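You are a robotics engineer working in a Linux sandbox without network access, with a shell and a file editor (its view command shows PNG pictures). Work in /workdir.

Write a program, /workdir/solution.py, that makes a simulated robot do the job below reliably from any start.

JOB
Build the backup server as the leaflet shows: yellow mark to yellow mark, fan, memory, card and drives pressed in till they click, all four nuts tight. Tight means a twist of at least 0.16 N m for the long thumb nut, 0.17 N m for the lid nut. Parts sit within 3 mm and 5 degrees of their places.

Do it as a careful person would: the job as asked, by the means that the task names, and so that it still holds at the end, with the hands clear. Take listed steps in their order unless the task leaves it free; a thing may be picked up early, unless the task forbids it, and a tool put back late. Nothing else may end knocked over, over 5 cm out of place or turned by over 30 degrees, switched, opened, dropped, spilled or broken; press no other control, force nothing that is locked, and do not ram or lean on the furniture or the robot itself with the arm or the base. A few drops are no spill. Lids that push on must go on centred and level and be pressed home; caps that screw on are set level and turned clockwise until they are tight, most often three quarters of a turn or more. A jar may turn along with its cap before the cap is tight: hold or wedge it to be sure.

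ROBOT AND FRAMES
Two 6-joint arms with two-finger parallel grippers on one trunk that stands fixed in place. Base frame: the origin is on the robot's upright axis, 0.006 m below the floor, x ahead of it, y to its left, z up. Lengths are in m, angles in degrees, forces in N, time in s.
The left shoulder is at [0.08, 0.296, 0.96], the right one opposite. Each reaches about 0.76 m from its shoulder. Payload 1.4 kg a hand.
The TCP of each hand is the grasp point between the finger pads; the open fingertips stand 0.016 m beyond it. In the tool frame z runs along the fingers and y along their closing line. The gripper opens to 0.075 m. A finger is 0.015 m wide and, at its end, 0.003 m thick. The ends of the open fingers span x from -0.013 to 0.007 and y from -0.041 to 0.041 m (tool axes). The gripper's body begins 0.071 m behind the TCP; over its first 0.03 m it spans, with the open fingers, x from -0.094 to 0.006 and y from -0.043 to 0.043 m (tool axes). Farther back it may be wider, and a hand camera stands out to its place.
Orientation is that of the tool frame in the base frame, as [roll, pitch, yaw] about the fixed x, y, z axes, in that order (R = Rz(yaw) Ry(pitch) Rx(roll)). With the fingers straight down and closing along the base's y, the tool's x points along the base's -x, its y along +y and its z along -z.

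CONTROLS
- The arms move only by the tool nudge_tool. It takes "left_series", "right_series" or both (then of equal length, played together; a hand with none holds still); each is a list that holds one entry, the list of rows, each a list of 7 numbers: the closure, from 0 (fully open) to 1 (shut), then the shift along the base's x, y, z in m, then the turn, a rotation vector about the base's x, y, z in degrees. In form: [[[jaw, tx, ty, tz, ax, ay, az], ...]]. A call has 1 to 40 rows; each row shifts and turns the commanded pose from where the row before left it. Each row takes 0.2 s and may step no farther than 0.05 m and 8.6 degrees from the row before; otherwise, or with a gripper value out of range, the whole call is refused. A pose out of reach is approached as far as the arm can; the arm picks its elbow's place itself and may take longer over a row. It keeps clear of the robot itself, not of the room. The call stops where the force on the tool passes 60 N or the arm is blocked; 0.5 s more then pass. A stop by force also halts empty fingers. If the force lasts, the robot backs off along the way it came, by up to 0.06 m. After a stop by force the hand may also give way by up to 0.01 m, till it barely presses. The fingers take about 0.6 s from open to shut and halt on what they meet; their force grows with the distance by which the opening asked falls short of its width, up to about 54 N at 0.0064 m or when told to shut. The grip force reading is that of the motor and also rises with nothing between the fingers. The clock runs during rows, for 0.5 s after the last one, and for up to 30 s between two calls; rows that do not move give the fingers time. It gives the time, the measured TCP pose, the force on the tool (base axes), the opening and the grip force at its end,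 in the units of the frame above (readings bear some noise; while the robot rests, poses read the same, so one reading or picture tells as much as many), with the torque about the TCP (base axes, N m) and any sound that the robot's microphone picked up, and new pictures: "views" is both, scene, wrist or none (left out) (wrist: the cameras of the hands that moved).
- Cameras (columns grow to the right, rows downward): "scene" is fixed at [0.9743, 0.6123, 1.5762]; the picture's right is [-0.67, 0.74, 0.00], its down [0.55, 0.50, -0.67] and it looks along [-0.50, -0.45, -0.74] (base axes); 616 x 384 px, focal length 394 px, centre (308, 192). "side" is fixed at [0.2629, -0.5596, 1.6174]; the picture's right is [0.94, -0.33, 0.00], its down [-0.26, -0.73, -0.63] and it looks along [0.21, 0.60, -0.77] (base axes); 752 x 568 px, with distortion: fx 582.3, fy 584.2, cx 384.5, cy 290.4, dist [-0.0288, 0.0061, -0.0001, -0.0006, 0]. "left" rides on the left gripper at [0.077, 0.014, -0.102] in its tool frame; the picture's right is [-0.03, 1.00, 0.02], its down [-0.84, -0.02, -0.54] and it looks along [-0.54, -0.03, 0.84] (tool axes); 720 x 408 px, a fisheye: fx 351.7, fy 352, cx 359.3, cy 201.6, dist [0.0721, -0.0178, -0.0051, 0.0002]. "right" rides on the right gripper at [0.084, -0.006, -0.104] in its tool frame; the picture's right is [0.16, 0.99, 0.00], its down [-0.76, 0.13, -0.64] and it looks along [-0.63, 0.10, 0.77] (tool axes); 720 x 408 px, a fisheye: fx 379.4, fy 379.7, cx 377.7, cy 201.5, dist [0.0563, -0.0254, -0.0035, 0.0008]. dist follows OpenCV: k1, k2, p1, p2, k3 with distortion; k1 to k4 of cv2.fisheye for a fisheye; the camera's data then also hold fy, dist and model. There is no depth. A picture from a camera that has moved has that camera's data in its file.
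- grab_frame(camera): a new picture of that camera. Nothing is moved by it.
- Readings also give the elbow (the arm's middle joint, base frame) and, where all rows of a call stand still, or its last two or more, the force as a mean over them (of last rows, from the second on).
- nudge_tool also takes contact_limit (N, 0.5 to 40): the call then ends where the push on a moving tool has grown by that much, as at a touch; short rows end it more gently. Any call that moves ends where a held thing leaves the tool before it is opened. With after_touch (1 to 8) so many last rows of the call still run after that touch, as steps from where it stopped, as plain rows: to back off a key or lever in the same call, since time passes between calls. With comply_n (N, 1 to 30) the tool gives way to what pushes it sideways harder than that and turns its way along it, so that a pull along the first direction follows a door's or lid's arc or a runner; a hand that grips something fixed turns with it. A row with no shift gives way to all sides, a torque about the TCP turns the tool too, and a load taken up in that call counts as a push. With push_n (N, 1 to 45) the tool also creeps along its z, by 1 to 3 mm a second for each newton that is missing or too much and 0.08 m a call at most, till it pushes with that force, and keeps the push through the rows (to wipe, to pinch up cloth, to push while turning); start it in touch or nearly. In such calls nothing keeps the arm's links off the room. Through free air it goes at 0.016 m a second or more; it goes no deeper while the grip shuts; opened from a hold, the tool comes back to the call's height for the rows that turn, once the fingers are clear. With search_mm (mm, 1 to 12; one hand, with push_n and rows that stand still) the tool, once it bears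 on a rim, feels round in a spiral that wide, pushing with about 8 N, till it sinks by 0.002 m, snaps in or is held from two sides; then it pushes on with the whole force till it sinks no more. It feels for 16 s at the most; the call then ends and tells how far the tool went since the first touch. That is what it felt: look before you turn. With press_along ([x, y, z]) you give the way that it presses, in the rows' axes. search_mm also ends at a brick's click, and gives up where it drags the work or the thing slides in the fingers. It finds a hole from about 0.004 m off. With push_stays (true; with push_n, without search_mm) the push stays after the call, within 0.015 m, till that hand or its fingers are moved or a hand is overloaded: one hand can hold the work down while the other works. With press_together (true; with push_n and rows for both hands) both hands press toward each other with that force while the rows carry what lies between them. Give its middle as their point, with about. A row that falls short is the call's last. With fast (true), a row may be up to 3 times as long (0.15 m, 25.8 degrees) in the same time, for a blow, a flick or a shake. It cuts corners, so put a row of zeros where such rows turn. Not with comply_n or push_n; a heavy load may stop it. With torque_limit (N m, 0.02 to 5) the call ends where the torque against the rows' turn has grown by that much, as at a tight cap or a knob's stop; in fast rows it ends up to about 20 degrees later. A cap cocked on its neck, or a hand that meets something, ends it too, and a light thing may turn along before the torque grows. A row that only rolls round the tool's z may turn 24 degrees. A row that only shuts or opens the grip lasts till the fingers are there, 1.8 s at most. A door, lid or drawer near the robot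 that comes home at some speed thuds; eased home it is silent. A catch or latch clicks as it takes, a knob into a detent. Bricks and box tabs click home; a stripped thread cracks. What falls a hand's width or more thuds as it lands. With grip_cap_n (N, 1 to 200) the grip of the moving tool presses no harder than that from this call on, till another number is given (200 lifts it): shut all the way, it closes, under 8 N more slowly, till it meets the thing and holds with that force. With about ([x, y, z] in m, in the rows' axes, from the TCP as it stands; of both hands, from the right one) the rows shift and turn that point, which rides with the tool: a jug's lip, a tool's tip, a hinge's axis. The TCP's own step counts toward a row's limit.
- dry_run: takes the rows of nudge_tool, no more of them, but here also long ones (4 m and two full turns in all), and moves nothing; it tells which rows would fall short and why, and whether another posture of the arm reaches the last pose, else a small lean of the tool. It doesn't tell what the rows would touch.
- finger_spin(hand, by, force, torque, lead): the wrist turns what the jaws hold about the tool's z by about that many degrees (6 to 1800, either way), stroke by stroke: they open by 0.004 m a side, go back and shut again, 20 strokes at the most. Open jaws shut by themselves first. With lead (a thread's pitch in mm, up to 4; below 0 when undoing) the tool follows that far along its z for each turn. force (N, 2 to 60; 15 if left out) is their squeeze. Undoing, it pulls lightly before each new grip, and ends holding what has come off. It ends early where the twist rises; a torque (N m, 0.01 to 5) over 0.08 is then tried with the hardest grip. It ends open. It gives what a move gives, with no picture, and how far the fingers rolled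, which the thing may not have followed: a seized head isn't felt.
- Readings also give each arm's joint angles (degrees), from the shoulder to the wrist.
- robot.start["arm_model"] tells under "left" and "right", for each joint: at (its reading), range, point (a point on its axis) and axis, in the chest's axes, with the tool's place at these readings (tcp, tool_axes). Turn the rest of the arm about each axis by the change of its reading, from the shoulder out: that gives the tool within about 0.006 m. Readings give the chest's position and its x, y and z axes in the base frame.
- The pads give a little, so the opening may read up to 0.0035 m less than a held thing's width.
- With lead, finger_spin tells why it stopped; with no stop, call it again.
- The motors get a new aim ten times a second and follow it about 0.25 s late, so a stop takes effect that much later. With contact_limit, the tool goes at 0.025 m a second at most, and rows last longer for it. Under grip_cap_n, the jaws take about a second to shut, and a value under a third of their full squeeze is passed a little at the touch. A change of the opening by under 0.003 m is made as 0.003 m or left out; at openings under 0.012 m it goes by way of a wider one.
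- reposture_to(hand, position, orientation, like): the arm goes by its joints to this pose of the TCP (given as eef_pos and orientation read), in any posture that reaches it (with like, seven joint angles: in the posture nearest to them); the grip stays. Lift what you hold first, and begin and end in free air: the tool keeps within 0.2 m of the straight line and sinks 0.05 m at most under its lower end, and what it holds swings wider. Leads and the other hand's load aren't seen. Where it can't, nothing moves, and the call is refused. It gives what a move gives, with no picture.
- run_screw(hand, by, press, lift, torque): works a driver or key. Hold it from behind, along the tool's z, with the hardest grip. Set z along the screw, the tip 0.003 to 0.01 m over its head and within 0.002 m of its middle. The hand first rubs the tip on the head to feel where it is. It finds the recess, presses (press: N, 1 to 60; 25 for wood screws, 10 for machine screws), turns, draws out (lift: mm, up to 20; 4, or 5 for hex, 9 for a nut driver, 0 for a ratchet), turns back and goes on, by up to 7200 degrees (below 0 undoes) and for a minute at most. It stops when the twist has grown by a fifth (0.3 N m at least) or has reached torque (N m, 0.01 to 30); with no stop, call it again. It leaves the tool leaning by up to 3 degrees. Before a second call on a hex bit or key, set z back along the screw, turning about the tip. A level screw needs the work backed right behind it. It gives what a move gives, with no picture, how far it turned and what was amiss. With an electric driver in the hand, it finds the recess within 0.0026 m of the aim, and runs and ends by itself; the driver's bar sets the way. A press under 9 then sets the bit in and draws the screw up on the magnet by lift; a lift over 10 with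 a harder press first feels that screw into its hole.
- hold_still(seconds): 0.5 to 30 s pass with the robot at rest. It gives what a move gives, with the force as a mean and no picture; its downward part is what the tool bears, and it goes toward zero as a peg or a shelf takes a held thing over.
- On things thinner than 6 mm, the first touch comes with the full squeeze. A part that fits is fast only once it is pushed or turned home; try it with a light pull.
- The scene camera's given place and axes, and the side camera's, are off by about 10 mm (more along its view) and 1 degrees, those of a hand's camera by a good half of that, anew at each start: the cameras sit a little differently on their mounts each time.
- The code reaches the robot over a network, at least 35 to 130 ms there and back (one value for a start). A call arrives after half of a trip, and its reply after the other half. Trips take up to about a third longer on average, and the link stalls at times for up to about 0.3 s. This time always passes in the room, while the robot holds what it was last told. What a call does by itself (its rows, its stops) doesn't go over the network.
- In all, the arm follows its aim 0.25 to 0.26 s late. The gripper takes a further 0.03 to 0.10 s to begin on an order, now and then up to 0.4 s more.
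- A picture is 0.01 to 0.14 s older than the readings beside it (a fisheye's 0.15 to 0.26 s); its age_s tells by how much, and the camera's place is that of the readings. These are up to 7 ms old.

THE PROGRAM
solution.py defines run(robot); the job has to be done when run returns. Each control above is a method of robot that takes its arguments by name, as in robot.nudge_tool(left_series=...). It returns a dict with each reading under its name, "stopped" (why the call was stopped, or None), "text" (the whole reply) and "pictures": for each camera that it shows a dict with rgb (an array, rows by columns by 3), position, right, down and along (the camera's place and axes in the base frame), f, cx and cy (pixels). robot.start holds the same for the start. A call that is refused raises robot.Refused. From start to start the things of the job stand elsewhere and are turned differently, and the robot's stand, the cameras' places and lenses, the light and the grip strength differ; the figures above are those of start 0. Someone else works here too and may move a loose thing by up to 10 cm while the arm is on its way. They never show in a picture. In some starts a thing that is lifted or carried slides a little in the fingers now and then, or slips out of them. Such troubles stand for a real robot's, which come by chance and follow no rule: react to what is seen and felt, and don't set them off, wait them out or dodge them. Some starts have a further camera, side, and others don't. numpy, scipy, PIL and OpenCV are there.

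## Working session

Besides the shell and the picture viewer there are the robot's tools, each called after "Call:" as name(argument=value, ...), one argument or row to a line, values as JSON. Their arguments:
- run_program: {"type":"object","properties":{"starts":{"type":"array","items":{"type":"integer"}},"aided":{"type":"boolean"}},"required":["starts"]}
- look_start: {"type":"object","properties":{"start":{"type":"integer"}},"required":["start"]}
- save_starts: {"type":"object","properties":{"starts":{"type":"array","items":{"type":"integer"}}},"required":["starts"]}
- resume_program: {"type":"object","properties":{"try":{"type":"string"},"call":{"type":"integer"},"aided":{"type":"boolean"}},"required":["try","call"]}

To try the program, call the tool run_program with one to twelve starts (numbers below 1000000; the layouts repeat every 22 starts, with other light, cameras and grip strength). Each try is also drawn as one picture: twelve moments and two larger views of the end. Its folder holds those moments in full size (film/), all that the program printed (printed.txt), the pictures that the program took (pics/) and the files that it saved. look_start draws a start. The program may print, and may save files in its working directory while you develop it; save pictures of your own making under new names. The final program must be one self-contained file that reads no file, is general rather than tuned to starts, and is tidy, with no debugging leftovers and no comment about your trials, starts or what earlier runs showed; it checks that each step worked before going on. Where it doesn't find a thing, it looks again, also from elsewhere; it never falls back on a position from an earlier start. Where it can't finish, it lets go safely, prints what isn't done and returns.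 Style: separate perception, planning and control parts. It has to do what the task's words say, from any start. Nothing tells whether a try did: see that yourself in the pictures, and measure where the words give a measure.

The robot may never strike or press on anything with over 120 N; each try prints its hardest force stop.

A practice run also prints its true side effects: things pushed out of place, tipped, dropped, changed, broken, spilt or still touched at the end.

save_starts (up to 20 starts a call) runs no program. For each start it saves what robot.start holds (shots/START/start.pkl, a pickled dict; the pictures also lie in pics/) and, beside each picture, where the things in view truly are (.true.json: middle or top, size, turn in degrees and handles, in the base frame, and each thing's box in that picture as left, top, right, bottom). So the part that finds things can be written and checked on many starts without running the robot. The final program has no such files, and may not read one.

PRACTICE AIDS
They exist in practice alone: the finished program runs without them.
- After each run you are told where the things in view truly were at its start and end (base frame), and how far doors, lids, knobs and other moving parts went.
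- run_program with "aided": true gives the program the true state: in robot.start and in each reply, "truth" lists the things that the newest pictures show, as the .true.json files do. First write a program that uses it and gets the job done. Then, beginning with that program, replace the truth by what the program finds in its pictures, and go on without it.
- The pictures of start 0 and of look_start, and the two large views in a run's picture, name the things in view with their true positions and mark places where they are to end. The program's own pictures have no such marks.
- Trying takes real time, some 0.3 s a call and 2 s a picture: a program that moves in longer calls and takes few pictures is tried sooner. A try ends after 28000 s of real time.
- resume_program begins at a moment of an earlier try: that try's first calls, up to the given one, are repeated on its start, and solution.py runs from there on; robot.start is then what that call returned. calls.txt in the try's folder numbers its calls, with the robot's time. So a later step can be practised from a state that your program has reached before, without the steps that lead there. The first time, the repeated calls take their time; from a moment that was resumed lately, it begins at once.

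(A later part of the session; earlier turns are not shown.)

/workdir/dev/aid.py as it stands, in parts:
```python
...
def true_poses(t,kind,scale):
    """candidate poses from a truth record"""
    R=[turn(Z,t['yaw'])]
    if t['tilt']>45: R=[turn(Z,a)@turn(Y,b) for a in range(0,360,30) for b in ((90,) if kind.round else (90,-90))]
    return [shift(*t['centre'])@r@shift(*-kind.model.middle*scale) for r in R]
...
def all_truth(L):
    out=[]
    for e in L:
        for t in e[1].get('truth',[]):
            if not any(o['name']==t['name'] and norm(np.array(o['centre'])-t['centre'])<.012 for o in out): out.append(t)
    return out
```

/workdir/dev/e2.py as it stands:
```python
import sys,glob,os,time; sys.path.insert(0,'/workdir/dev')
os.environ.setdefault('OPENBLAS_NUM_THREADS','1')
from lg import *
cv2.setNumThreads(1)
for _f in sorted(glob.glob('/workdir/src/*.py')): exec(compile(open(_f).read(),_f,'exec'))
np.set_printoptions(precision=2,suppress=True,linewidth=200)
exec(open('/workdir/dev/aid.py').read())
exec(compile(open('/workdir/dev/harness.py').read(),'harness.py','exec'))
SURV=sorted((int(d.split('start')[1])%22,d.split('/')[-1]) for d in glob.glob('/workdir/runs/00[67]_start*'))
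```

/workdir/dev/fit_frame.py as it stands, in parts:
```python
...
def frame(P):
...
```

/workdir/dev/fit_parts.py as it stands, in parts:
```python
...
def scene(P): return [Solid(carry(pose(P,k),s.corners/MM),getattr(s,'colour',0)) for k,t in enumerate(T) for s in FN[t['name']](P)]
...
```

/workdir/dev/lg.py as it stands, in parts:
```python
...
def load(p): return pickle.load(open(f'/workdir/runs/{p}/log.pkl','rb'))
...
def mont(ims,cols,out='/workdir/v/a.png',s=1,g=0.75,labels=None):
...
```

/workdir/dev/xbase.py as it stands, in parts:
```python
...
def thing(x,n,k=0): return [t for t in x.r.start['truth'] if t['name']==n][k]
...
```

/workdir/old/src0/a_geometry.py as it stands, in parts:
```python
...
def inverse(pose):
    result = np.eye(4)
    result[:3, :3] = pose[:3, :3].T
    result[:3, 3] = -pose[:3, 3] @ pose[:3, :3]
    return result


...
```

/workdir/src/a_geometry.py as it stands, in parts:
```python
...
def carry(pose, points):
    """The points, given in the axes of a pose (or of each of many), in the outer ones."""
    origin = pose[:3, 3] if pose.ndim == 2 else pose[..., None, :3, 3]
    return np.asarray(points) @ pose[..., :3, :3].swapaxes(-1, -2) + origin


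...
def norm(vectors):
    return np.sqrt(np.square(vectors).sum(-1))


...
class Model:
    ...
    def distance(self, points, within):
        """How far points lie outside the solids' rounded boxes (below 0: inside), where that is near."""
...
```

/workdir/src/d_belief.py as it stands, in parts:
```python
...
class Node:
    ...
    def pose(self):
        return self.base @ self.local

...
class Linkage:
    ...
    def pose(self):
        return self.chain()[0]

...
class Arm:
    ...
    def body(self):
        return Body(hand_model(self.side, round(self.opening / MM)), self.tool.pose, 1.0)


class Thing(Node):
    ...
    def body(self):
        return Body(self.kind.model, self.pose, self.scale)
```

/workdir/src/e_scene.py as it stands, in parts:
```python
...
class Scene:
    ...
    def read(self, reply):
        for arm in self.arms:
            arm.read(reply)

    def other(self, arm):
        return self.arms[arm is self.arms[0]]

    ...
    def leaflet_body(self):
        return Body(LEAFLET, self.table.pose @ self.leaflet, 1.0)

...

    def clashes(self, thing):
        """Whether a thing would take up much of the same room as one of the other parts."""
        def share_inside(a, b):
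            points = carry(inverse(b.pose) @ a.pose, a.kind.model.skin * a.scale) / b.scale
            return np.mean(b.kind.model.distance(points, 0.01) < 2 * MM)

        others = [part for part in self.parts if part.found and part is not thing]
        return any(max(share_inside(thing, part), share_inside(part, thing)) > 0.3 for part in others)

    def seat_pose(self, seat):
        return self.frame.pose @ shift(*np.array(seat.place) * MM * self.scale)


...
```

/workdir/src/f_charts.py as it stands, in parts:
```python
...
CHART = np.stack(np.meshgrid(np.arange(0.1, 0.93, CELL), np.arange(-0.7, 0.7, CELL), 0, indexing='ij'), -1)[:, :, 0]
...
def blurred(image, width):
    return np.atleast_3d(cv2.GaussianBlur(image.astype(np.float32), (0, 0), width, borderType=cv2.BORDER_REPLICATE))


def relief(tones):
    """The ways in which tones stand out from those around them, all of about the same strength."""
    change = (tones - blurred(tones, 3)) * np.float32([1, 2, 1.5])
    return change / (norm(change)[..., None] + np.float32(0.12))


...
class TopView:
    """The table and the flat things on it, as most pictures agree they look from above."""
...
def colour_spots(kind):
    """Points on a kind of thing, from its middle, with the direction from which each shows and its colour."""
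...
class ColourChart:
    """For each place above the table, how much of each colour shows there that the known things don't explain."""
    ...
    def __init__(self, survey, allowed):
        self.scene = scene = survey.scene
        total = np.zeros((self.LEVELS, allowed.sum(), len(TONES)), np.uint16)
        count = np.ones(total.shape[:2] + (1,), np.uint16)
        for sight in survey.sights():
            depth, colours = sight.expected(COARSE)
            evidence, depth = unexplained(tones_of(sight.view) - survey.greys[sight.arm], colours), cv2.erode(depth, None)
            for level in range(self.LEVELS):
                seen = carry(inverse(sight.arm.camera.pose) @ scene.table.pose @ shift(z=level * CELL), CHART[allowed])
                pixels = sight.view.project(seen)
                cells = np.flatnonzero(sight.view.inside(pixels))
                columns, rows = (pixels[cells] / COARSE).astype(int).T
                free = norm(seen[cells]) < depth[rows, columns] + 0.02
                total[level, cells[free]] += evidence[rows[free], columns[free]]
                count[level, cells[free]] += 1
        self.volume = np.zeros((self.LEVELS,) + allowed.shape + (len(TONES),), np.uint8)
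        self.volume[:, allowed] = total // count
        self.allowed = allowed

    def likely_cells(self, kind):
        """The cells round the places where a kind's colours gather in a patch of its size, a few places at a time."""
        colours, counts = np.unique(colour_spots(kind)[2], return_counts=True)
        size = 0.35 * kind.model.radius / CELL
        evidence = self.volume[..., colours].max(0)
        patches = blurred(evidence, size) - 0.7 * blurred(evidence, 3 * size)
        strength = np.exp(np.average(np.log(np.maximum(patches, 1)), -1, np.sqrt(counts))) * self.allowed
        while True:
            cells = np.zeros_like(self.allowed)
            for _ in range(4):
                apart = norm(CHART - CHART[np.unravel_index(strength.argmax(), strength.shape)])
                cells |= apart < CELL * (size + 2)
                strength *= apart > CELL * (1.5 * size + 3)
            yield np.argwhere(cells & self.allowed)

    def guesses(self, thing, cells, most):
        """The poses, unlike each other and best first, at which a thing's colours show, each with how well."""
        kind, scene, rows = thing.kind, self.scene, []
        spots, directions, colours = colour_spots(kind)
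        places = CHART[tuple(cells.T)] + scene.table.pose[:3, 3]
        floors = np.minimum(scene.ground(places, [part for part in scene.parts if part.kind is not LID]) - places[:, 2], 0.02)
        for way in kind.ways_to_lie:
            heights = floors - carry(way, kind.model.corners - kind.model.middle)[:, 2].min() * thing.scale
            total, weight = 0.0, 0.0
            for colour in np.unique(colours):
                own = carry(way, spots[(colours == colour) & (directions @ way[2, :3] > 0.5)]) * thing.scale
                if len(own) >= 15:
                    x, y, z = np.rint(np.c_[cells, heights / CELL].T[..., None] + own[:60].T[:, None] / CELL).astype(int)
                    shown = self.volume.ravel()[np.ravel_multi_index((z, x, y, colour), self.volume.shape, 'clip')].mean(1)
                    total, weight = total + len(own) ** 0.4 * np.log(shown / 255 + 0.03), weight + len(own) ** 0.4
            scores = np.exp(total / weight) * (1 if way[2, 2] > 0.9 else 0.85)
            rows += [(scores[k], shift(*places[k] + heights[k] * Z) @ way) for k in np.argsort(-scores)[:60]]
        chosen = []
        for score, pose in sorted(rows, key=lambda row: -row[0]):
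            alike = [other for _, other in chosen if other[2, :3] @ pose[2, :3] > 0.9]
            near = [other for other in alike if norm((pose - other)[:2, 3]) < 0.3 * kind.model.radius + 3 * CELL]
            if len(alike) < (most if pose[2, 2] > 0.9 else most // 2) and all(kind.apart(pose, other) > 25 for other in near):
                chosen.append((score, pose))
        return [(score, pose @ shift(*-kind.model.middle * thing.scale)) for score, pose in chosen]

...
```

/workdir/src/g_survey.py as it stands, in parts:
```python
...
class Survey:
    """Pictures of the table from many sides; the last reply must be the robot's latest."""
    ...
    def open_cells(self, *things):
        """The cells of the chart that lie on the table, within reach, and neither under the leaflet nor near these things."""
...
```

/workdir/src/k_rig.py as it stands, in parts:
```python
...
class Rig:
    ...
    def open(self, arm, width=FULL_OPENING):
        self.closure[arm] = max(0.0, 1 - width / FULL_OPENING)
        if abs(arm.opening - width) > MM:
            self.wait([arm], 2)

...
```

```bash
cd /workdir; cat src/k_rig.py src/m_hands.py src/n_fitting.py src/o_nuts.py
```

```text
# =============================================================================
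# Control: moving the arms and the fingers
# =============================================================================

MOST_ROWS = 40
JOINT_STIFFNESS = np.array([1.4, 1.3, 1.5, 0.19, 0.19, 0.19])  # N m for a degree
FULL_GRIP = 200


class Rig:
    """The robot's controls. Poses given to it are true ones; it allows for sag and for the readings' errors."""

    def __init__(self, robot, scene):
        self.robot, self.scene = robot, scene
        self.closure = {arm: 0.0 for arm in scene.arms}
        self.command = {arm: arm.reading for arm in scene.arms}
        self.sag = {arm: np.zeros(6) for arm in scene.arms}
        self.clicks = 0

    def play(self, commands, stride=0.04, **options):
        """Takes the commands of one arm or both through poses, in rows no longer than the stride."""
        rows = np.zeros((len(commands), max(len(poses) for poses in commands.values()), 6))
        for own, (arm, poses) in zip(rows, commands.items()):
            own[:len(poses)] = steps_through([self.command[arm], *poses]) * np.repeat([1, 180 / np.pi], 3)
            self.command[arm] = poses[-1]
        widest = 16 if options.get('fast') else min(8.2, 1000 * stride)
        shares = np.maximum(norm(rows[..., :3]) / stride, norm(rows[..., 3:]) / widest).max(0).astype(int) + 1
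        rows = np.repeat(rows / shares[:, None], shares, axis=1)
        fell_short = set()
        for batch in np.array_split(rows, 1 + (shares.sum() - 1) // MOST_ROWS, axis=1):
            series = {arm.name + '_series': [np.insert(own, 0, self.closure[arm], axis=1).tolist()]
                      for arm, own in zip(commands, batch)}
            reply = self.robot.nudge_tool(**series, **options)
            self.scene.read(reply)
            self.clicks += bool(re.search('heard.*(snap|click)', reply['text']))
            fell_short |= {arm for arm in commands if reply['stopped'] or f'{arm.name} hand out of' in reply['text']}
            if reply['stopped']:
                break
        for arm in fell_short:
            self.command[arm], self.sag[arm] = arm.reading, np.zeros(6)
        if reply['stopped']:
            raise Setback(reply['stopped'].split(';')[0])
        return reply

    def wait(self, arms, rows=1, **options):
        return self.play({arm: [self.command[arm]] * rows for arm in arms}, **options)

    def sights(self, arms):
        pictures = self.wait(arms, views='wrist')['pictures']
        return [Sight(self.scene, arm, pictures[arm.name]) for arm in arms]

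    def look(self, arms, things):
        """Brings things up to date from new pictures, and gives those that were seen."""
        sights = self.sights(arms)
        return [thing for thing in things if track(sights, thing)]

    def open(self, arm, width=FULL_OPENING):
        self.closure[arm] = max(0.0, 1 - width / FULL_OPENING)
        if abs(arm.opening - width) > MM:
            self.wait([arm], 2)

    def shut(self, arm, force):
        self.closure[arm] = 1.0
        self.wait([arm], 3, grip_cap_n=force)

    def take_as_free(self, arm):
        """Takes the present gap between command and reading as the one at which the tool presses on nothing."""
        self.sag[arm] = arm.linkage.backward(self.command[arm]) - arm.linkage.angles

    def commands_for(self, arm, angles):
        return arm.linkage.forward(np.clip(angles + self.sag[arm], JOINT_LOW, JOINT_HIGH))[0]

    def swing(self, ways):
        """Takes one arm or both through joint angles in free air, gently at both ends."""
        commands = {}
        for arm, stops in ways.items():
            angles = np.vstack([stops[0]] + [joint_line(arm, a, b, 0.028) for a, b in zip(stops, stops[1:])])
            eased = [angles[:2].mean(0), *angles[1:-1], angles[-2:].mean(0), angles[-1]]
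            commands[arm] = self.commands_for(arm, np.array(eased))
        self.play(commands)
        for arm in ways:
            self.take_as_free(arm)

    def travel(self, arm, goal, opening=None):
        """Goes to a pose by a free way; an empty hand can take a new opening as it goes."""
        stops = route(self.scene, arm, goal, opening or 0.0)
        if opening is not None:
            self.closure[arm] = max(0.0, 1 - opening / FULL_OPENING)
        self.swing({arm: stops})

    def lead(self, paths, stride=0.01, force=np.zeros(3), at=np.zeros(3), **options):
        """Takes one tool or both straight through poses. Held up there, a tool would exert the force at that point."""
        commands = {}
        for arm, poses in paths.items():
            angles = arm.linkage.angles_for(np.array([arm.tool.pose, *poses]) @ inverse(arm.tool.local))
            wound = force @ np.degrees(arm.linkage.twists(at)[:3]) / JOINT_STIFFNESS
            commands[arm] = self.commands_for(arm, angles[1:] + arm.linkage.angles - angles[0] + wound)
        return self.play(commands, stride, **options)

    def settle(self, arm, goal, tolerance=0.5 * MM, tries=6):
        """Goes straight to a pose in free air, and makes up for sag and friction till the readings agree."""
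        for _ in range(tries):
            if norm(step_between(arm.tool.pose, goal) * (1, 1, 0.5, 0.06, 0.06, 0.06)) > tolerance:
                self.lead({arm: [goal]})
                self.take_as_free(arm)


# =============================================================================
# Control: taking things and letting them go
# =============================================================================

GRIP_FORCES = {PROCESSOR: 12}
PADS = np.array([0, 0, 0.008])
FINGERTIPS = FINGER_REACH * Z


class Hands:
    """What the hands can do with the things of the job."""

    def __init__(self, rig):
        self.rig, self.scene = rig, rig.scene

    def park(self, arm):
        pose = polar_pose(arm, -35, 0.25, 0.99)
        if norm(step_between(arm.tool.pose, pose)[:3]) > 0.03:
            self.rig.travel(arm, pose)

    def watch(self, arm, points):
        """Brings a free hand's camera to where it sees the points, and tells whether there was such a place."""
        for pose in itertools.islice(vantages(self.scene, arm, points, (22, 35, 50), (0.2, 0.245, 0.285, 0.33)), 6):
            with suppress(Setback):
                self.rig.travel(arm, pose, FULL_OPENING)
                return True
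        return False

    def reach_for(self, hold, part):
        """Puts the open fingers round a part, looking on the way."""
        rig, arm = self.rig, hold.arm
        planned = part.pose
        rig.travel(arm, planned @ hold.pose @ shift(z=-APPROACH), hold.width + PICK_SPREAD)
        if not rig.look([arm], [part]) and part.parent is self.scene.table:
            part.parent = None
            raise Setback(f'the {part.kind.name} is no longer where it was')
        if norm(step_between(planned, part.pose)[:3]) > 0.02:
            raise Setback(f'the {part.kind.name} has been moved')
        rig.settle(arm, part.pose @ hold.pose @ shift(z=-0.8 * APPROACH), 1.5 * MM, 3)
        rig.settle(arm, part.pose @ hold.pose @ shift(z=-6 * MM), 1.5 * MM, 2)
        rig.look([arm], [part])
        rig.settle(arm, part.pose @ hold.pose, 0.6 * MM, 4)
        if norm(step_between(arm.tool.pose, part.pose @ hold.pose)[:3]) > 5 * MM:
            self.withdraw(arm)
            raise Setback(f'the fingers do not get round the {part.kind.name}')

    def grip(self, hold, part):
        """Shuts the fingers on a part, and opens them again unless they find it as wide as it should be."""
        arm = hold.arm
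        self.rig.shut(arm, GRIP_FORCES.get(part.kind, FULL_GRIP))
        if not max(hold.width - 5 * MM, 1.5 * MM) < arm.opening < hold.width + 2.5 * MM:
            self.rig.open(arm, hold.width + PICK_SPREAD)
            self.withdraw(arm)
            part.loosen(doubt(4, 8))
            raise Setback(f'the fingers have missed the {part.kind.name}')

    def adopt(self, arm, part):
        """Takes it that the part rides in the hand from now on, squared up by the pads."""
        local = inverse(arm.tool.pose) @ part.pose
        faces = local[:3, :3] * np.sign(local[1, :3])
        face = unit(Y - local[1, 2] * local[:3, 2]) if part.kind.round else faces[:, faces[1].argmax()]
        pinched = PADS - face * ((PADS - local[:3, 3]) @ face)
        if abs(face @ local[:3, 2]) > 0.7:
            pinched = PADS
        local = shift(y=-pinched[1]) @ turned_about(local, pinched, unit(np.cross(face, Y)), angle_between(face, Y))
        part.put(arm.tool, arm.tool.pose @ local, doubt((2, 0.5, 2), (1.5, 3, 1)))
        arm.load = part

    def pick(self, hold, part):
        arm = hold.arm
        self.park(self.scene.other(arm))
        self.reach_for(hold, part)
        self.grip(hold, part)
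        self.adopt(arm, part)
        self.rig.lead({arm: [raised(arm, arm.tool.pose, height) for height in (0.018, 0.036)]}, 0.007)
        self.check_load(arm)

    def check_load(self, arm):
        """Sees how the part sits in the fingers, if it still does."""
        part = arm.load
        part.loosen(doubt((1.5, 0.1, 1.5), (0.5, 3, 0.3)))
        if not self.rig.look([arm], [part]):
            part.loosen(doubt((6, 0.5, 6), (2, 20, 2)))
            self.rig.look([arm], [part])
        if arm.opening < 1.2 * MM:
            arm.load = part.parent = None
            raise Setback(f'the {part.kind.name} has slipped out of the fingers')

    def let_go(self, arm, support):
        """Leaves the part to what now bears it."""
        part = arm.load
        self.rig.lead({arm: [arm.tool.pose]})
        part.ride_on(support, doubt(1, 1.5))
        arm.load = None
        self.rig.open(arm, arm.opening + RELEASE_SPREAD + 2 * MM)
        self.withdraw(arm)

    def withdraw(self, arm):
        """Draws the fingers back along their length, as far as the arm can."""
        poses = arm.tool.pose @ np.array([shift(z=-share * APPROACH) for share in (0.4, 0.8, 1.1)])
        self.rig.lead({arm: poses[:max(1, np.isfinite(strain(arm, poses, 0)).sum())]})

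    def press_on(self, arm, point, forces):
        """Presses down at a point that the hand or its load touches, harder and harder till something clicks."""
        rig, pose, before = self.rig, arm.tool.pose, self.rig.clicks
        try:
            for force in forces:
                rig.lead({arm: [pose]}, 0.008, -force * Z, point)
                if rig.clicks > before or pose[2, 3] - arm.tool.pose[2, 3] > (8 + 0.2 * force) * MM:
                    break
        finally:
            rig.lead({arm: [pose]}, 0.03)
        return rig.clicks > before

    def touch(self, hold, part):
        """Stands the shut fingertips on a part."""
        rig, arm = self.rig, hold.arm
        self.park(self.scene.other(arm))
        rig.travel(arm, part.pose @ hold.pose @ shift(z=-0.02), 0.04)
        rig.look([arm], [self.scene.frame, part])
        rig.shut(arm, FULL_GRIP)
        rig.settle(arm, shift(z=4 * MM) @ part.pose @ hold.pose, MM, 4)
        rig.lead({arm: [shift(z=-3 * MM) @ part.pose @ hold.pose]}, 0.003)


# =============================================================================
# Control: fitting a part into its seat
# =============================================================================

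TOUCH = 3.0
PRESSES = 12, 22, 32, 42, 50


def offset(place=(0, 0, 0), spin=(0, 0, 0)):
    return np.r_[place, spin].astype(float)


def star_strokes(count, radius):
    """Aims, each with no shove, that criss-cross a growing circle and turn a part of that radius to and fro."""
    for k in range(count):
        reach = min(1 + 0.15 * k, 3.2) * MM
        yield offset(reach * turn(Z, 153 * k)[:3, 0], 0.4 * reach * np.sin(1.9 * k) / radius * Z), np.zeros(3)


def slot_strokes(count, radius, along, tilt):
    """Aims to and fro across a slot, each with a shove (N) towards the end at which the part dips."""
    for k in range(count):
        across = (-1) ** k * min(1.2 + 0.2 * k, 3) * MM * np.cross(Z, along)
        yield offset(across, tilt + 0.6 * MM * np.sin(1.9 * k) / radius * Z), 0.3 * (k % 8) * along


class Fitting:
    """A part that goes with a hand, and its seat. Offsets are steps from home, in the frame's axes."""

    def __init__(self, hands, arm, part, seat, twin):
        self.hands, self.rig, self.scene = hands, hands.rig, hands.scene
        self.arm, self.part, self.seat, self.twin = arm, part, seat, twin
        self.depth, self.entered = np.array([seat.depth, seat.entered]) * MM * self.scene.scale
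        self.radius = norm(part.kind.model.corners[:, :2]).max()
        self.watchers = [arm]

    def offset(self):
        return step_between(self.twin, inverse(self.scene.seat_pose(self.seat)) @ self.part.pose)

    def tool_at(self, aim, height):
        return self.scene.seat_pose(self.seat) @ shift(z=height) @ stepped(self.twin, aim) @ inverse(self.part.local)

    def look(self):
        self.part.loosen(0.01 * IN_FINGERS)
        self.arm.tool.loosen(doubt(1, 0.4))
        self.scene.frame.loosen(doubt((0.2, 0.2, 0), (0, 0, 0.1)))
        return len(self.rig.look(self.watchers, [self.scene.frame, self.part])) == 2

    def come_over(self):
        """Brings the part over its seat, and the other hand's camera to the side of it."""
        self.rig.travel(self.arm, self.tool_at(offset(), self.depth + 0.02))
        skin = self.part.kind.model.skin
        foot = thinned(skin[skin[:, 2] < skin[:, 2].min() + MM], self.radius / 2)
        foot = (foot + MM * (unit(foot * (1, 1, 0)) - Z)) * self.scene.scale
        other = self.scene.other(self.arm)
        if self.hands.watch(other, carry(shift(z=self.depth + 5 * MM) @ self.scene.seat_pose(self.seat) @ self.twin, foot)):
            self.watchers.append(other)
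        self.part.loosen(doubt((2, 0.1, 2), (0.5, 3, 0.3)))

    def land(self, aim):
        """Lowers the part, looking twice on the way, till it bears lightly on what is below."""
        lowest = self.depth + self.radius * norm(aim[3:])
        for height, tries in (8 * MM, 2), (2 * MM, 4):
            if not self.look():
                raise Setback(f'the {self.part.kind.name} cannot be seen over its seat')
            self.rig.settle(self.arm, self.tool_at(aim, lowest + height), 0.7 * MM, tries)
        self.rig.lead({self.arm: [self.tool_at(aim, self.depth - 2 * MM)]}, 0.003)
        self.bear(aim, -TOUCH * Z)

    def bear(self, aim, force):
        """Leads the part to an offset at its present height, where it presses with a force (the frame's axes)."""
        pose = self.tool_at(aim, self.offset()[2])
        self.rig.lead({self.arm: [pose]}, 0.004, self.scene.frame.pose[:3, :3] @ force, self.part.pose[:3, 3])

    def rub(self, strokes, until):
        """Slides the part about till it has sunk to a height, with as much drag as its friction needs."""
        drag, bias = 0.6, offset()
        for aim, shove in strokes:
            here = self.offset()
            if here[2] < until or norm(here[:2]) > 6 * MM:
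                return
            way = unit((aim - here)[:3] * (1, 1, 0))
            self.bear(aim + bias, drag * way + shove - TOUCH * Z)
            miss = (aim - self.offset())[:3] * (1, 1, 0)
            drag = np.clip(drag + 0.15 * miss @ way / MM, 0, 3)
            bias = np.clip(bias + offset(0.3 * miss), -3 * MM, 3 * MM)

    def sink(self):
        """Takes the part, once it has entered, as far down as it goes under a light push."""
        heights = [np.inf, self.offset()[2]]
        for k in range(14):
            self.bear(self.offset() * (0.7, 0.7, 0, 0, 0, 0.5), 0.5 * turn(Z, 153 * k)[:3, 0] - 1.5 * TOUCH * Z)
            heights.append(self.offset()[2])
            if heights[-3] - heights[-1] < 0.7 * MM:
                return

    def enter(self):
        """Feels the part into its seat; where it doesn't go, lifts it and begins anew."""
        for attempt in range(4):
            slot = (-1) ** attempt * np.array(self.seat.slot) * MM
            along = unit(slot)
            tilt = np.cross(Z, along) * 1.5 * MM / (norm(slot) + MM)
            self.land(offset(-1.5 * MM * along, tilt))
            self.rub(slot_strokes(16, self.radius, along, tilt) if slot.any() else star_strokes(22, self.radius), self.entered)
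            if self.offset()[2] < self.entered:
                self.sink()
            self.look()
            if self.offset()[2] < self.entered and norm(self.offset()[:2]) < 2.2 * MM:
                return
            self.rig.lead({self.arm: [shift(z=self.depth + 0.016 - self.offset()[2]) @ self.arm.tool.pose]}, 0.005)
        raise Setback(f'the {self.part.kind.name} does not go into its seat')

    def lay(self):
        """Stands the fingertips on the rim of the seat, so that the part between them can drop in."""
        self.land(offset())
        for _ in range(4):
            self.look()
            if norm(self.offset()[:2]) < 0.5 * MM:
                return
            self.rub([(offset(), np.zeros(3))] * 3, -np.inf)


# =============================================================================
# Control: running a nut down its stud
# =============================================================================

PITCH = 0.8 * MM
RUNNING_GRIP = 30


class Spanner:
    """A hand that turns a nut clockwise, stroke by stroke. Its angles count about the stud."""

    def __init__(self, hands, nut, seat):
        self.hands, self.rig, self.scene = hands, hands.rig, hands.scene
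        self.nut, self.seat = nut, seat
        self.hold, self.angles = widest_stroke(self.scene, nut, seat)
        self.arm = self.hold.arm
        self.height = self.seen_height()

    def seen_height(self):
        return (inverse(self.scene.seat_pose(self.seat)) @ self.nut.pose)[2, 3]

    def tool_at(self, angles):
        return self.scene.seat_pose(self.seat) @ shift(z=max(self.height, 0)) @ turn(Z, angles) @ self.hold.pose

    def twist(self, angles, **options):
        """Turns through the angles, bearing down a little, and gives the twist (N m) that is left against it."""
        self.rig.lead({self.arm: self.tool_at(angles)}, 0.04, -1.5 * Z, self.arm.tool.pose[:3, 3], **options)
        return self.arm.torque[2]

    def stroke(self, grip):
        """Grips, turns, lets go and swings back. Gives the twist that was met."""
        rig, arm = self.rig, self.arm
        rig.shut(arm, grip)
        if abs(arm.opening - self.hold.width) > 4 * MM:
            raise Setback(f'the fingers have missed the {self.nut.kind.name}')
        met = self.twist(self.angles[1:], fast=True)
        self.height -= PITCH * np.ptp(self.angles) / 360
        rig.open(arm, self.hold.width + PICK_SPREAD)
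        rig.lead({arm: self.tool_at(self.angles[::-1])}, 0.04, fast=True)
        rig.settle(arm, self.tool_at(self.angles[0]), 1.5 * MM, 2)
        return met

    def come_on(self):
        self.hands.park(self.scene.other(self.arm))
        self.rig.travel(self.arm, self.tool_at(self.angles[0]) @ shift(z=-APPROACH), self.hold.width + PICK_SPREAD)
        self.rig.look([self.arm], [self.scene.frame, self.nut])
        self.height = self.seen_height()
        for back in 0.7 * APPROACH, 0:
            self.rig.settle(self.arm, self.tool_at(self.angles[0]) @ shift(z=-back), MM, 2)
```

```bash
cd /workdir; cat dev/x5.py dev/logs.py
```

```text
from x1 import *
exec(compile(open('/workdir/dev/logs.py').read(),'logs.py','exec'))
Scene.overhang=lambda s,poses:0.30-carry(poses,FRAME.model.corners*s.scale)[...,0].min(-1)
class J5(Job):
    def __init__(s,robot):
        Job.__init__(s,robot); s.hands=Hands(s.rig)
    def survey(s):
        sc=s.scene; L=[s.rig.robot.start]
        for pp in SURVEY:
            s.rig.swing({a:[a.linkage.angles,a.linkage.backward(polar_pose(a,*p))] for a,p in zip(sc.arms,pp)})
            L.append(s.rig.wait(sc.arms,views='wrist'))
        aided_init(sc,L)
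    def drag(s):
        sc=s.scene; rig=s.rig; fr=sc.frame; way=frame_way(sc); say('way',*[np.r_[p[:2,3],heading(p[:,0])] for p in way])
        G=post_grasps(sc,way)
        for a in sc.arms: s.hands.park(a)
        for a,g in G.items():
            rig.travel(a,shift(z=.03)@fr.pose@g@shift(z=-APPROACH),.04); rig.look([a],[fr])
        for a,g in G.items(): rig.settle(a,fr.pose@g,MM,4)
        for a in G: rig.shut(a,25)
        P=[p for a,b in zip(way,way[1:]) for p in between(a,b,int(norm(step_between(a,b)*(1,1,1,0,0,.15))/.008)+1)]
        rig.lead({a:[p@inverse(way[0])@a.tool.pose for p in P] for a in G})
        fr.put(sc.table,shift(z=fr.pose[2,3]-way[-1][2,3])@way[-1],doubt((10,10,0),(0,0,3)))
        rig.lead({a:[a.tool.pose] for a in G})
        for a in G: rig.open(a,.04)
        for a in G: rig.lead({a:[raised(a,a.tool.pose,.07)]}); rig.look([a],[fr])
        for a in sc.arms: s.hands.park(a); rig.look([a],[fr,sc.board])
    def screw(s,part,seat):
        sp=Spanner(s.hands,part,seat); say('  spanner',sp.arm.name,'span',np.ptp(sp.angles),'lean',slant(sp.hold.pose)); sp.come_on()
        for k in range(16):
            if sp.stroke(RUNNING_GRIP)>.17 and sp.height<1.5*MM or sp.height<-1.5*MM: break
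            if k%4==1: s.rig.wait([sp.arm],views='wrist'); say('     true',true_off(s.scene,part,seat))
        s.rig.shut(sp.arm,FULL_GRIP); a=sp.angles[0]
        for d in(2,4,8,20): sp.twist(np.array([a-d]))
        s.rig.open(sp.arm,sp.hold.width+PICK_SPREAD); sp.twist(np.array([a-30])); s.rig.lead({sp.arm:[sp.tool_at(a-30)]})
        s.hands.withdraw(sp.arm); part.put(s.scene.frame,s.scene.seat_pose(seat),doubt((.5,.5,3),1)); s.report(sp.arm,part,seat)
    def report(s,arm,part,seat):
        s.rig.look([arm],[s.scene.frame,part]); say('  => %s'%part.kind.name,'est',sb(np.eye(4),inverse(s.scene.seat_pose(seat))@part.pose)[:3].round(1),'true',true_off(s.scene,part,seat),'clicks',s.rig.clicks)
    def fit(s,part,seat):
        sc=s.scene; H=s.hands; hold=Hold(*s.plan(part,seat)); arm=hold.arm
        H.pick(hold,part); c0=s.rig.clicks
        c=seat_costs(sc,arm,part,seat,inverse(part.local)[None],np.array([hold.width]))[:,0]
        F=Fitting(H,arm,part,seat,part.kind.twins[c.argmin()]); F.come_over(); s.F=F; checkpoint(s,'ov%d'%SEATS.index(seat))
        if part.kind is PROCESSOR: F.lay()
        else: F.enter()
        if seat.clicks and s.rig.clicks==c0 and not(part.kind is DRIVE and seat.place[0]>100): H.press_on(arm,carry(arm.tool.pose,PADS),PRESSES)
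        H.let_go(arm,sc.frame); s.report(arm,part,seat)
        if seat.clicks and s.rig.clicks==c0:
            h=touch_on(sc,part,seat); H.touch(h,part); H.press_on(h.arm,carry(h.arm.tool.pose,FINGERTIPS),PRESSES); H.withdraw(h.arm); s.report(h.arm,part,seat)
        if part.kind is PROCESSOR:
            h=touch_on(sc,part,seat); H.touch(h,part); part.ride_on(h.arm.tool,doubt(0,0)); F=Fitting(H,h.arm,part,seat,np.eye(4))
            F.rub(list(star_strokes(14,F.radius))[6:],-np.inf); flush(); s.rig.lead({h.arm:[h.arm.tool.pose]}); part.put(sc.frame,sc.seat_pose(seat),doubt(1.5,2)); H.withdraw(h.arm); s.rig.open(h.arm); s.report(h.arm,part,seat)
        if part.kind.round: checkpoint(s,'sc%d'%SEATS.index(seat)); s.screw(part,seat)
    def build(s,ks):
        for k in ks:
            part,seat=s.scene.parts[k],SEATS[k]
            if not part.found or (k in(3,12) and s.scene.parts[k-1].parent is s.scene.frame) or (k in(11,12) and s.scene.parts[10].parent is not s.scene.frame) or (k in(2,3,4) and s.scene.parts[1].parent is not s.scene.frame): continue
            try: s.fit(part,seat)
            except Setback as e:
                flush(); say('SETBACK',part.kind.name,e)
                for a in s.scene.arms:
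                    if a.load:
                        with suppress(Setback): s.rig.lead({a:[raised(a,a.tool.pose,.04)]}); s.hands.park(a)
                        a.load=part.parent=None; s.rig.open(a)
            checkpoint(s,'p%d'%k)
@guarded
def run(robot):
    j=J5(robot); j.survey(); checkpoint(j,'survey'); j.drag(); checkpoint(j,'drag'); j.build(range(13))
# dev logging by wrapping
def wrap(cls,name):
    def deco(f):
        old=getattr(cls,name); setattr(cls,name,lambda s,*a,**k:f(s,lambda:old(s,*a,**k),*a,**k))
    return deco
D.o=[]; D.bear=[]; D.pics=True
def short(th): return th.kind.name.split()[-1][:5]
@wrap(Sight,'believe')
def _(s,go,node,f,*a,**k):
    if isinstance(node,Thing): D.o.append('%s:%s %.2f/%d d%.1f'%(s.arm.name[0],short(node),f.score,f.count,norm(sb(s.relative(node,1)[0],f.pose)[:3])))
    return go()
@wrap(Rig,'sights')
def _(s,go,arms):
    D.sights=go(); pickle.dump(s.scene,open('sc_%d.pkl'%D.n,'wb')); return D.sights
@wrap(Rig,'look')
def _(s,go,arms,things):
    D.o=[]; r=go(); say('  #%d look'%D.n,*D.o,*['MISS '+short(t) for t in things if t not in r])
    for si in D.sights: cv2.imwrite('o_%d%s.jpg'%(D.n,si.arm.name[0]),overlay(si,[t for t in things if t.found],k=2)[...,::-1])
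    return r
def mmdeg(o): return np.r_[o[:3]*1e3,np.degrees(o[3:])].round(1)
def true_off(sc,part,seat):
    try: return (true_rel(sc,part)-np.r_[seat.place,0,0]).round(1)
    except Exception: return None
def flush():
    if D.bear:
        with open('rub.txt','a') as f: print('#%d'%D.n,'\n',np.array2string(np.array(D.bear).round(1).T,max_line_width=400),file=f)
        say('     strokes',len(D.bear),'z',' '.join('%.1f'%b[2] for b in D.bear)); D.bear=[]
@wrap(Fitting,'look')
def _(s,go):
    flush(); b=mmdeg(s.offset()); r=go(); say('     was',b[:3],'est',mmdeg(s.offset()),'true',true_off(s.scene,s.part,s.seat)); return r
@wrap(Fitting,'bear')
def _(s,go,aim,force):
    go(); D.bear.append(np.r_[mmdeg(s.offset()),aim[:2]*1e3,force[:2],s.arm.force[2]])
@wrap(Hands,'watch')
def _(s,go,arm,points):
    t=time.process_time(); r=go(); e=arm.camera.pose[:3,3]-points.mean(0); o=s.scene.other(arm).camera.pose[:3,3]-points.mean(0)
    say('  vantage',r,'el %.0f d %.2f apart %.0f cpu %.1f'%(90-angle_between(e,Z),norm(e),angle_between(e,o),time.process_time()-t)); return r
@wrap(Hands,'grip')
def _(s,go,hold,part):
    say('  miss',sb(part.pose@hold.pose,hold.arm.tool.pose).round(1)); go(); say('  width %.1f/%.1f'%(hold.arm.opening*1e3,hold.width*1e3),D.last[hold.arm.name+'_gripper_force'])
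@wrap(Rig,'lead')
def _(s,go,paths,stride=0,force=np.zeros(3),*a,**k):
    r=go()
    if norm(force)>8:
        for arm,p in paths.items(): say('     press',force[2],sb(p[-1],arm.tool.pose).round(1),arm.force)
    return r
@wrap(Spanner,'twist')
def _(s,go,angles,**k):
    T0=s.arm.torque[2]; r=go(); say('     twist %.0f'%np.ptp(angles),'T %.2f>%.2f'%(T0,r),'lag',sb(s.tool_at(angles[-1]),s.arm.tool.pose).round(1),'h %.1f'%(s.height*1e3),'grip',D.last[s.arm.name+'_gripper_force'],'t',D.t); return r
```

```bash
cd /workdir/dev; cat > ac2.py <<'E'
from ac import *
ims=[]
for a in sys.argv[1:]:
    n,kn=a.split(':'); kind=globals()[kn]
    L,ref=pickle.load(open('/workdir/surv/%s.pkl'%n,'rb')); sc=pickle.load(open('/workdir/surv/found_%s.sc'%n,'rb')); T=all_truth([(0,r) for r in L])
    was=[p.body() for p in sc.parts if p.kind is kind and p.found]
    for p in sc.parts:
        if p.kind is kind: p.parent=None
    S=Survey(sc,L); top=TopView(S); ch=ColourChart(S,S.open_cells())
    im=(100+100*top.relief@inverse(TONE_AXES).T).clip(0,255).astype(np.uint8); px=lambda P:((P[:,1::-1]-CHART[0,0,1::-1])/CELL*2).astype(np.int32)
    im[~ch.allowed]//=2
    cols=np.unique(colour_spots(kind)[2],return_counts=True); c=cols[0][cols[1].argmax()]
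    im[...,2]=np.maximum(im[...,2],ch.volume[...,c].max(0)); im=cv2.resize(im,None,fx=2,fy=2)
    for b in was: cv2.polylines(im,[cv2.convexHull(px(carry(b.pose,b.model.corners*b.scale)))],True,(255,255,0))
    G=sc.frame.pose@inverse(true_poses([t for t in T if t['name']=='server frame'][0],FRAME,1)[0])
    for t in T:
        if t['name'].endswith(kind.name): cv2.circle(im,tuple(map(int,px(carry(G,[t['centre']]))[0])),20,(255,0,0),1)
    ims.append(im[::-1,::-1].copy())
mont(ims,2,labels=sys.argv[1:],g=1)
E
rm -f ../v/a.png; python ac2.py a13:SINK a14:SINK a15:SINK b08:LID_NUT b15:LID_NUT a06:DRIVE
```

```text
(no output)
```

View /workdir/v/a.png

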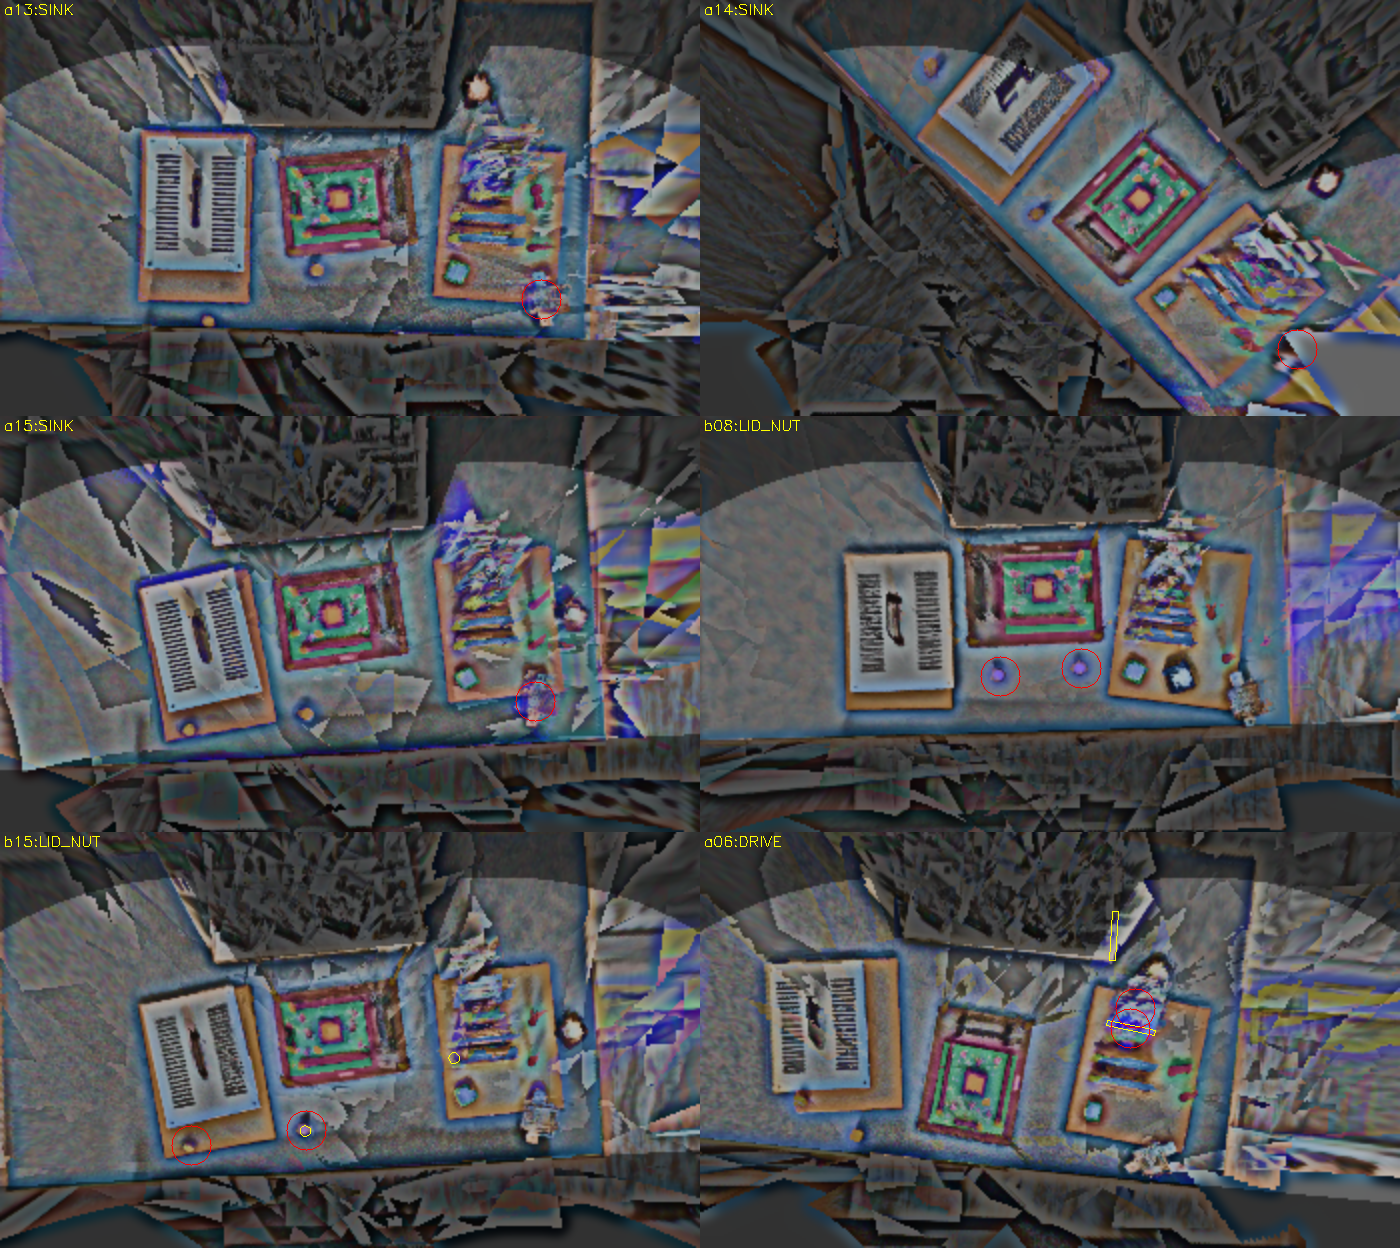

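```bash
cd /workdir; python - <<'E'
p='src/f_charts.py'; s=open(p).read()
s=s.replace('''        self.allowed = allowed

''','''        clutter = blurred(self.volume[0].max(-1), 9) / blurred(255.0 * allowed + 1, 9)
        remoteness = np.min([norm((CHART - thing.middle)[..., :2]) for thing in scene.things[:3] if thing.found], 0)
        self.odds = allowed * np.clip(1.4 - 2 * clutter[..., 0], 0.02, 1) * np.clip(2.1 - 5 * remoteness, 0.15, 1)

''')
s=s.replace("np.sqrt(counts))) * self.allowed","np.sqrt(counts))) * self.odds").replace("np.zeros_like(self.allowed)","np.zeros(strength.shape, bool)").replace("cells & self.allowed","cells * self.odds")
s=s.replace("scores = np.exp(total / weight) * (1","scores = np.exp(total / weight) * np.sqrt(self.odds[tuple(cells.T)]) * (1")
open(p,'w').write(s)
p='src/e_scene.py'; s=open(p).read()
a=s.index('    def clashes'); b=s.index('    def seat_pose')
s=s[:a]+'''    def clashes(self, thing):
        """Whether a thing would take up much of the same room as something else."""
        def share_inside(a, b):
            points = carry(inverse(b.pose) @ a.pose, a.model.skin * a.scale) / b.scale
            return np.mean(b.model.distance(points, 0.01) < 2 * MM)

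        own, others = thing.body(), [other.body() for other in [self.frame] + self.parts if other.found and other is not thing]
        shares = [max(share_inside(own, other), share_inside(other, own)) for other in others]
        return max(shares + [share_inside(own, self.leaflet_body())]) > 0.3

'''+s[b:]
open(p,'w').write(s)
E
cd dev; sed -i 's/im\[~ch.allowed\]\/\/=2/im=(im*(.3+.7*ch.odds[...,None])).astype(np.uint8)/' ac2.py; python ac.py a13 a15 b08 b15 a06 a17 a05 a21| cut -c1-170| head -20;  rm -f ../v/a.png; python ac2.py a13:SINK b15:LID_NUT
```

```text
a05 cpu 8+20
   memory module 4mm 16° | 0.82:3/2 0.77:16/179 0.25:24/143 0.35:48/113 0.93: | g 0.28:4/12 0.26:9/172 0.19:24/143
a06 cpu 8+23
   backup drive 165mm 82° | 0.16:64/90 0.73:1/0 0.17:46/110 0.46:7/93 0.73:1/1 | g 0.20:64/90 0.20:12/18 0.20:45/110
a13 cpu 8+13; a15 cpu 8+21
   memory module 3mm 17° | 0.80:2/13 0.27:30/97 0.37:18/42 0.39:22/23 0.22:26 | g 0.30:5/8 0.24:30/97 0.23:11/52
   lid nut 0mm 9° | 0.75:2/12 0.60:3/93 0.52:3/90 0.74:3/86 0.80:0/9 | g 0.71:1/0 0.63:1/90 0.63:1/90
a17 cpu 9+20
   long thumb nut 5mm 145° | 0.92:5/145 0.93:5/145 | g 0.52:4/140 0.52:9/97 0.49:7/31
   long thumb nut 4mm 85° | 0.94:4/85 0.95:4/85 | g 0.52:9/97 0.48:4/83 0.47:5/67
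   processor fan 17mm 28° | 0.70:18/33 0.38:19/29 0.61:19/5 0.62:23/4 0.55:19/ | g 0.32:16/33 0.30:19/29 0.29:15/9
a21 cpu 9+19
   lid nut 1mm 10° | 0.90:0/9 0.92:0/10 | g 0.53:2/0 0.49:2/180 0.48:3/90
b08 cpu 8+19; b15 cpu 8+19; 
server frame    8 d 0.0 a 0.0/0.0 fit 0.82/0.79 col 0.00/0.00 n 2.0
parts board     8 d 1.9 a 0.3/0.6 fit 0.86/0.79 col 0.00/0.00 n 2.0
lid board       8 d 7.9 a 0.2/0.6 fit 0.94/0.80 col 0.00/0.00 n 2.0
processor       8 d 2.0 a 1.0/1.7 fit 0.99/0.97 col 0.37/0.30 n 2.1
heat sink       8 d 3.0 a 1.8/4.1 fit 0.89/0.83 col 0.40/0.31 n 11.4
long thumb nut  14 d 2.1 a 1.3/3.8 fit 0.97/0.93 col 0.65/0.56 n 2.0
```

View /workdir/v/a.png

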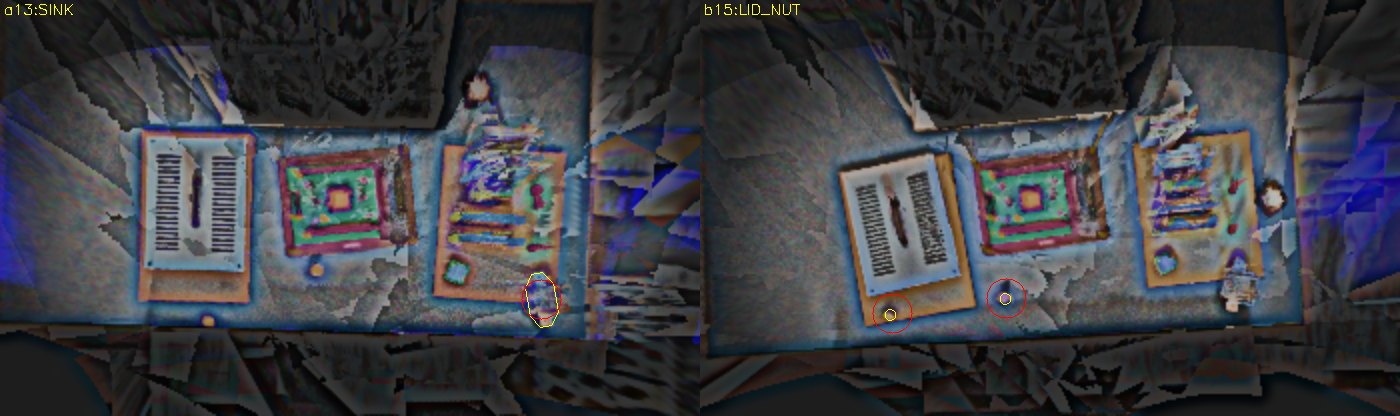

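```bash
cd /workdir/runs; ls 015_start1 | grep -v -E '^(o_|sc_)' | tr '\n' ' '; echo; grep -h -E "=> (memory|network|server|backup|processor fan)" 015_start*/log.txt | cut -c1-130 | sort | head -60; sed -n 1,59p ../dev/harness.py | cut -c1-220
```

```text
calls.txt ck_drag_40.pkl ck_ov0_51.pkl ck_ov1_114.pkl ck_ov3_147.pkl ck_ov4_261.pkl ck_ov5_296.pkl ck_ov6_422.pkl ck_ov7_549.pkl ck_ov8_681.pkl ck_ov9_719.pkl ck_p0_102.pkl ck_p10_766.pkl ck_p1_132.pkl ck_p2_132.pkl ck_p3_244.pkl ck_p4_280.pkl ck_p5_407.pkl ck_p6_531.pkl ck_p7_663.pkl ck_p8_702.pkl ck_p9_752.pkl ck_sc3_171.pkl ck_survey_12.pkl film film.png log.pk pics printed.txt rub.txt say.txt solution.py 
# dev harness: logging robot, aided acquisition, checkpoints
PART_KINDS=tuple(s.kind for s in SEATS)
import pickle,time,traceback,copyreg,sys,types
_mod=types.ModuleType('sol'); _mod.__dict__.update({k:v for k,v in globals().items() if isinstance(v,type)}); sys.modules['sol']=_mod
for _k,_v in list(globals().items()):
    if isinstance(_v,type) and _v.__module__ in(__name__,'builtins','sol') and _k==_v.__name__: _v.__module__='sol'
def _kind(n): return [v for v in globals().values() if isinstance(v,Kind) and v.name==n][0]
_kind.__module__='sol'; _mod._kind=_kind
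Kind.__reduce__=lambda s:(_kind,(s.name,))
class D: truth=[]; n=0; t=0; quiet=False
def say(*a):
    with open('say.txt','a') as f: print(*a,file=f)
class LogRobot:
    def __init__(s,robot):
        s.robot=robot; s.start=robot.start; s.Refused=robot.Refused; s.f=open('log.pk','wb'); s.note('start',{},robot.start)
    def note(s,name,kw,r):
        pickle.dump((name,kw,r),s.f); s.f.flush(); D.t=r.get('t',D.t); D.last=r
        if r.get('truth'): D.truth=r['truth']+[t for t in D.truth if sum(o['name']==t['name'] for o in r['truth'])<sum(k.name==t['name'] for k in PART_KINDS+(FRAME,))+(t['name'].endswith('board')) and not any(o['name']==
    def __getattr__(s,name):
        def f(**kw):
            r=getattr(s.robot,name)(**kw); D.n+=1; s.note(name,kw,r)
            ex=[l for l in r['text'].split('\n') if not l.startswith(('t:','left_','right_','left joints allow','right joints allow','chest','stops so far','stopped'))]
            if (ex or r.get('stopped')) and name!='grab_frame': say('   #%d'%D.n,name,r.get('stopped'),'|',' / '.join(ex)[:400])
            return r
        return f
def true_rel(scene,th):
    """true middle of a thing in the frame's axes (nominal mm), yaw, tilt"""
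    f=[t for t in D.truth if t['name']=='server frame'][0]; s0=f['size'][0]/.26
    t=min((t for t in D.truth if t['name']==th.kind.name),key=lambda t:norm(th.middle-t['centre']))
    p=carry(inverse(true_poses(f,FRAME,s0)[0]),t['centre'])/s0
    return np.r_[(p-turn(Z,t['yaw']-f['yaw'])[:3,:3]@th.kind.model.middle)*1000,wrapped(t['yaw']-f['yaw']),t['tilt']]
def checkpoint(obj,name):
    pickle.dump((obj,D.truth),open('ck_%s_%d.pkl'%(name,D.n),'wb')); say('== checkpoint',name,'call',D.n,'t',D.t,'cpu %.0f'%time.process_time())
Rig.__getstate__=lambda s:{k:v for k,v in s.__dict__.items() if k!='robot'}
def read_log(run):
    with open('/workdir/runs/%s/log.pk'%run,'rb') as f:
        while True:
            try: yield pickle.load(f)
            except Exception: return
class FakeRobot:
    """kinematics only"""
    class Refused(Exception): pass
    def __init__(s,scene):
        s.p={a.name:a.reading.copy() for a in scene.arms}; s.w={a.name:a.opening for a in scene.arms}; s.t=0; s.start=s.reply()
    def reply(s):
        from scipy.spatial.transform import Rotation as Ro
        r=dict(t=s.t,stopped=None,text='t:',pictures={})
        for h,p in s.p.items(): r.update({h+'_eef_pos':p[:3,3].tolist(),h+'_orientation':Ro.from_matrix(p[:3,:3]).as_euler('xyz',degrees=True),h+'_grip_width':s.w[h],h+'_ft_force':[0,0,0],h+'_mean force':[0,0,0],h+'_wris
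        return r
    def nudge_tool(s,**kw):
        k=3 if kw.get('fast') else 1
        for h in s.p:
            for row in kw.get(h+'_series',[[]])[0]:
                row=np.array(row); assert norm(row[1:4])<=.05*k and norm(row[4:])<=8.6*k and 0<=row[0]<=1,row
                s.p[h]=stepped(s.p[h],np.r_[row[1:4],np.radians(row[4:])]); s.w[h]=max(.075*(1-row[0]),getattr(D,'width',.01)*(row[0]==1)); s.t+=.2
        s.t+=.6; return s.reply()
    def finger_spin(s,**kw): return s.reply()
def restore(path):
    j,D.truth=pickle.load(open(glob.glob('/workdir/runs/'+path)[0],'rb')); return jgrep: 015_start*/log.txt: No such file or directory
```

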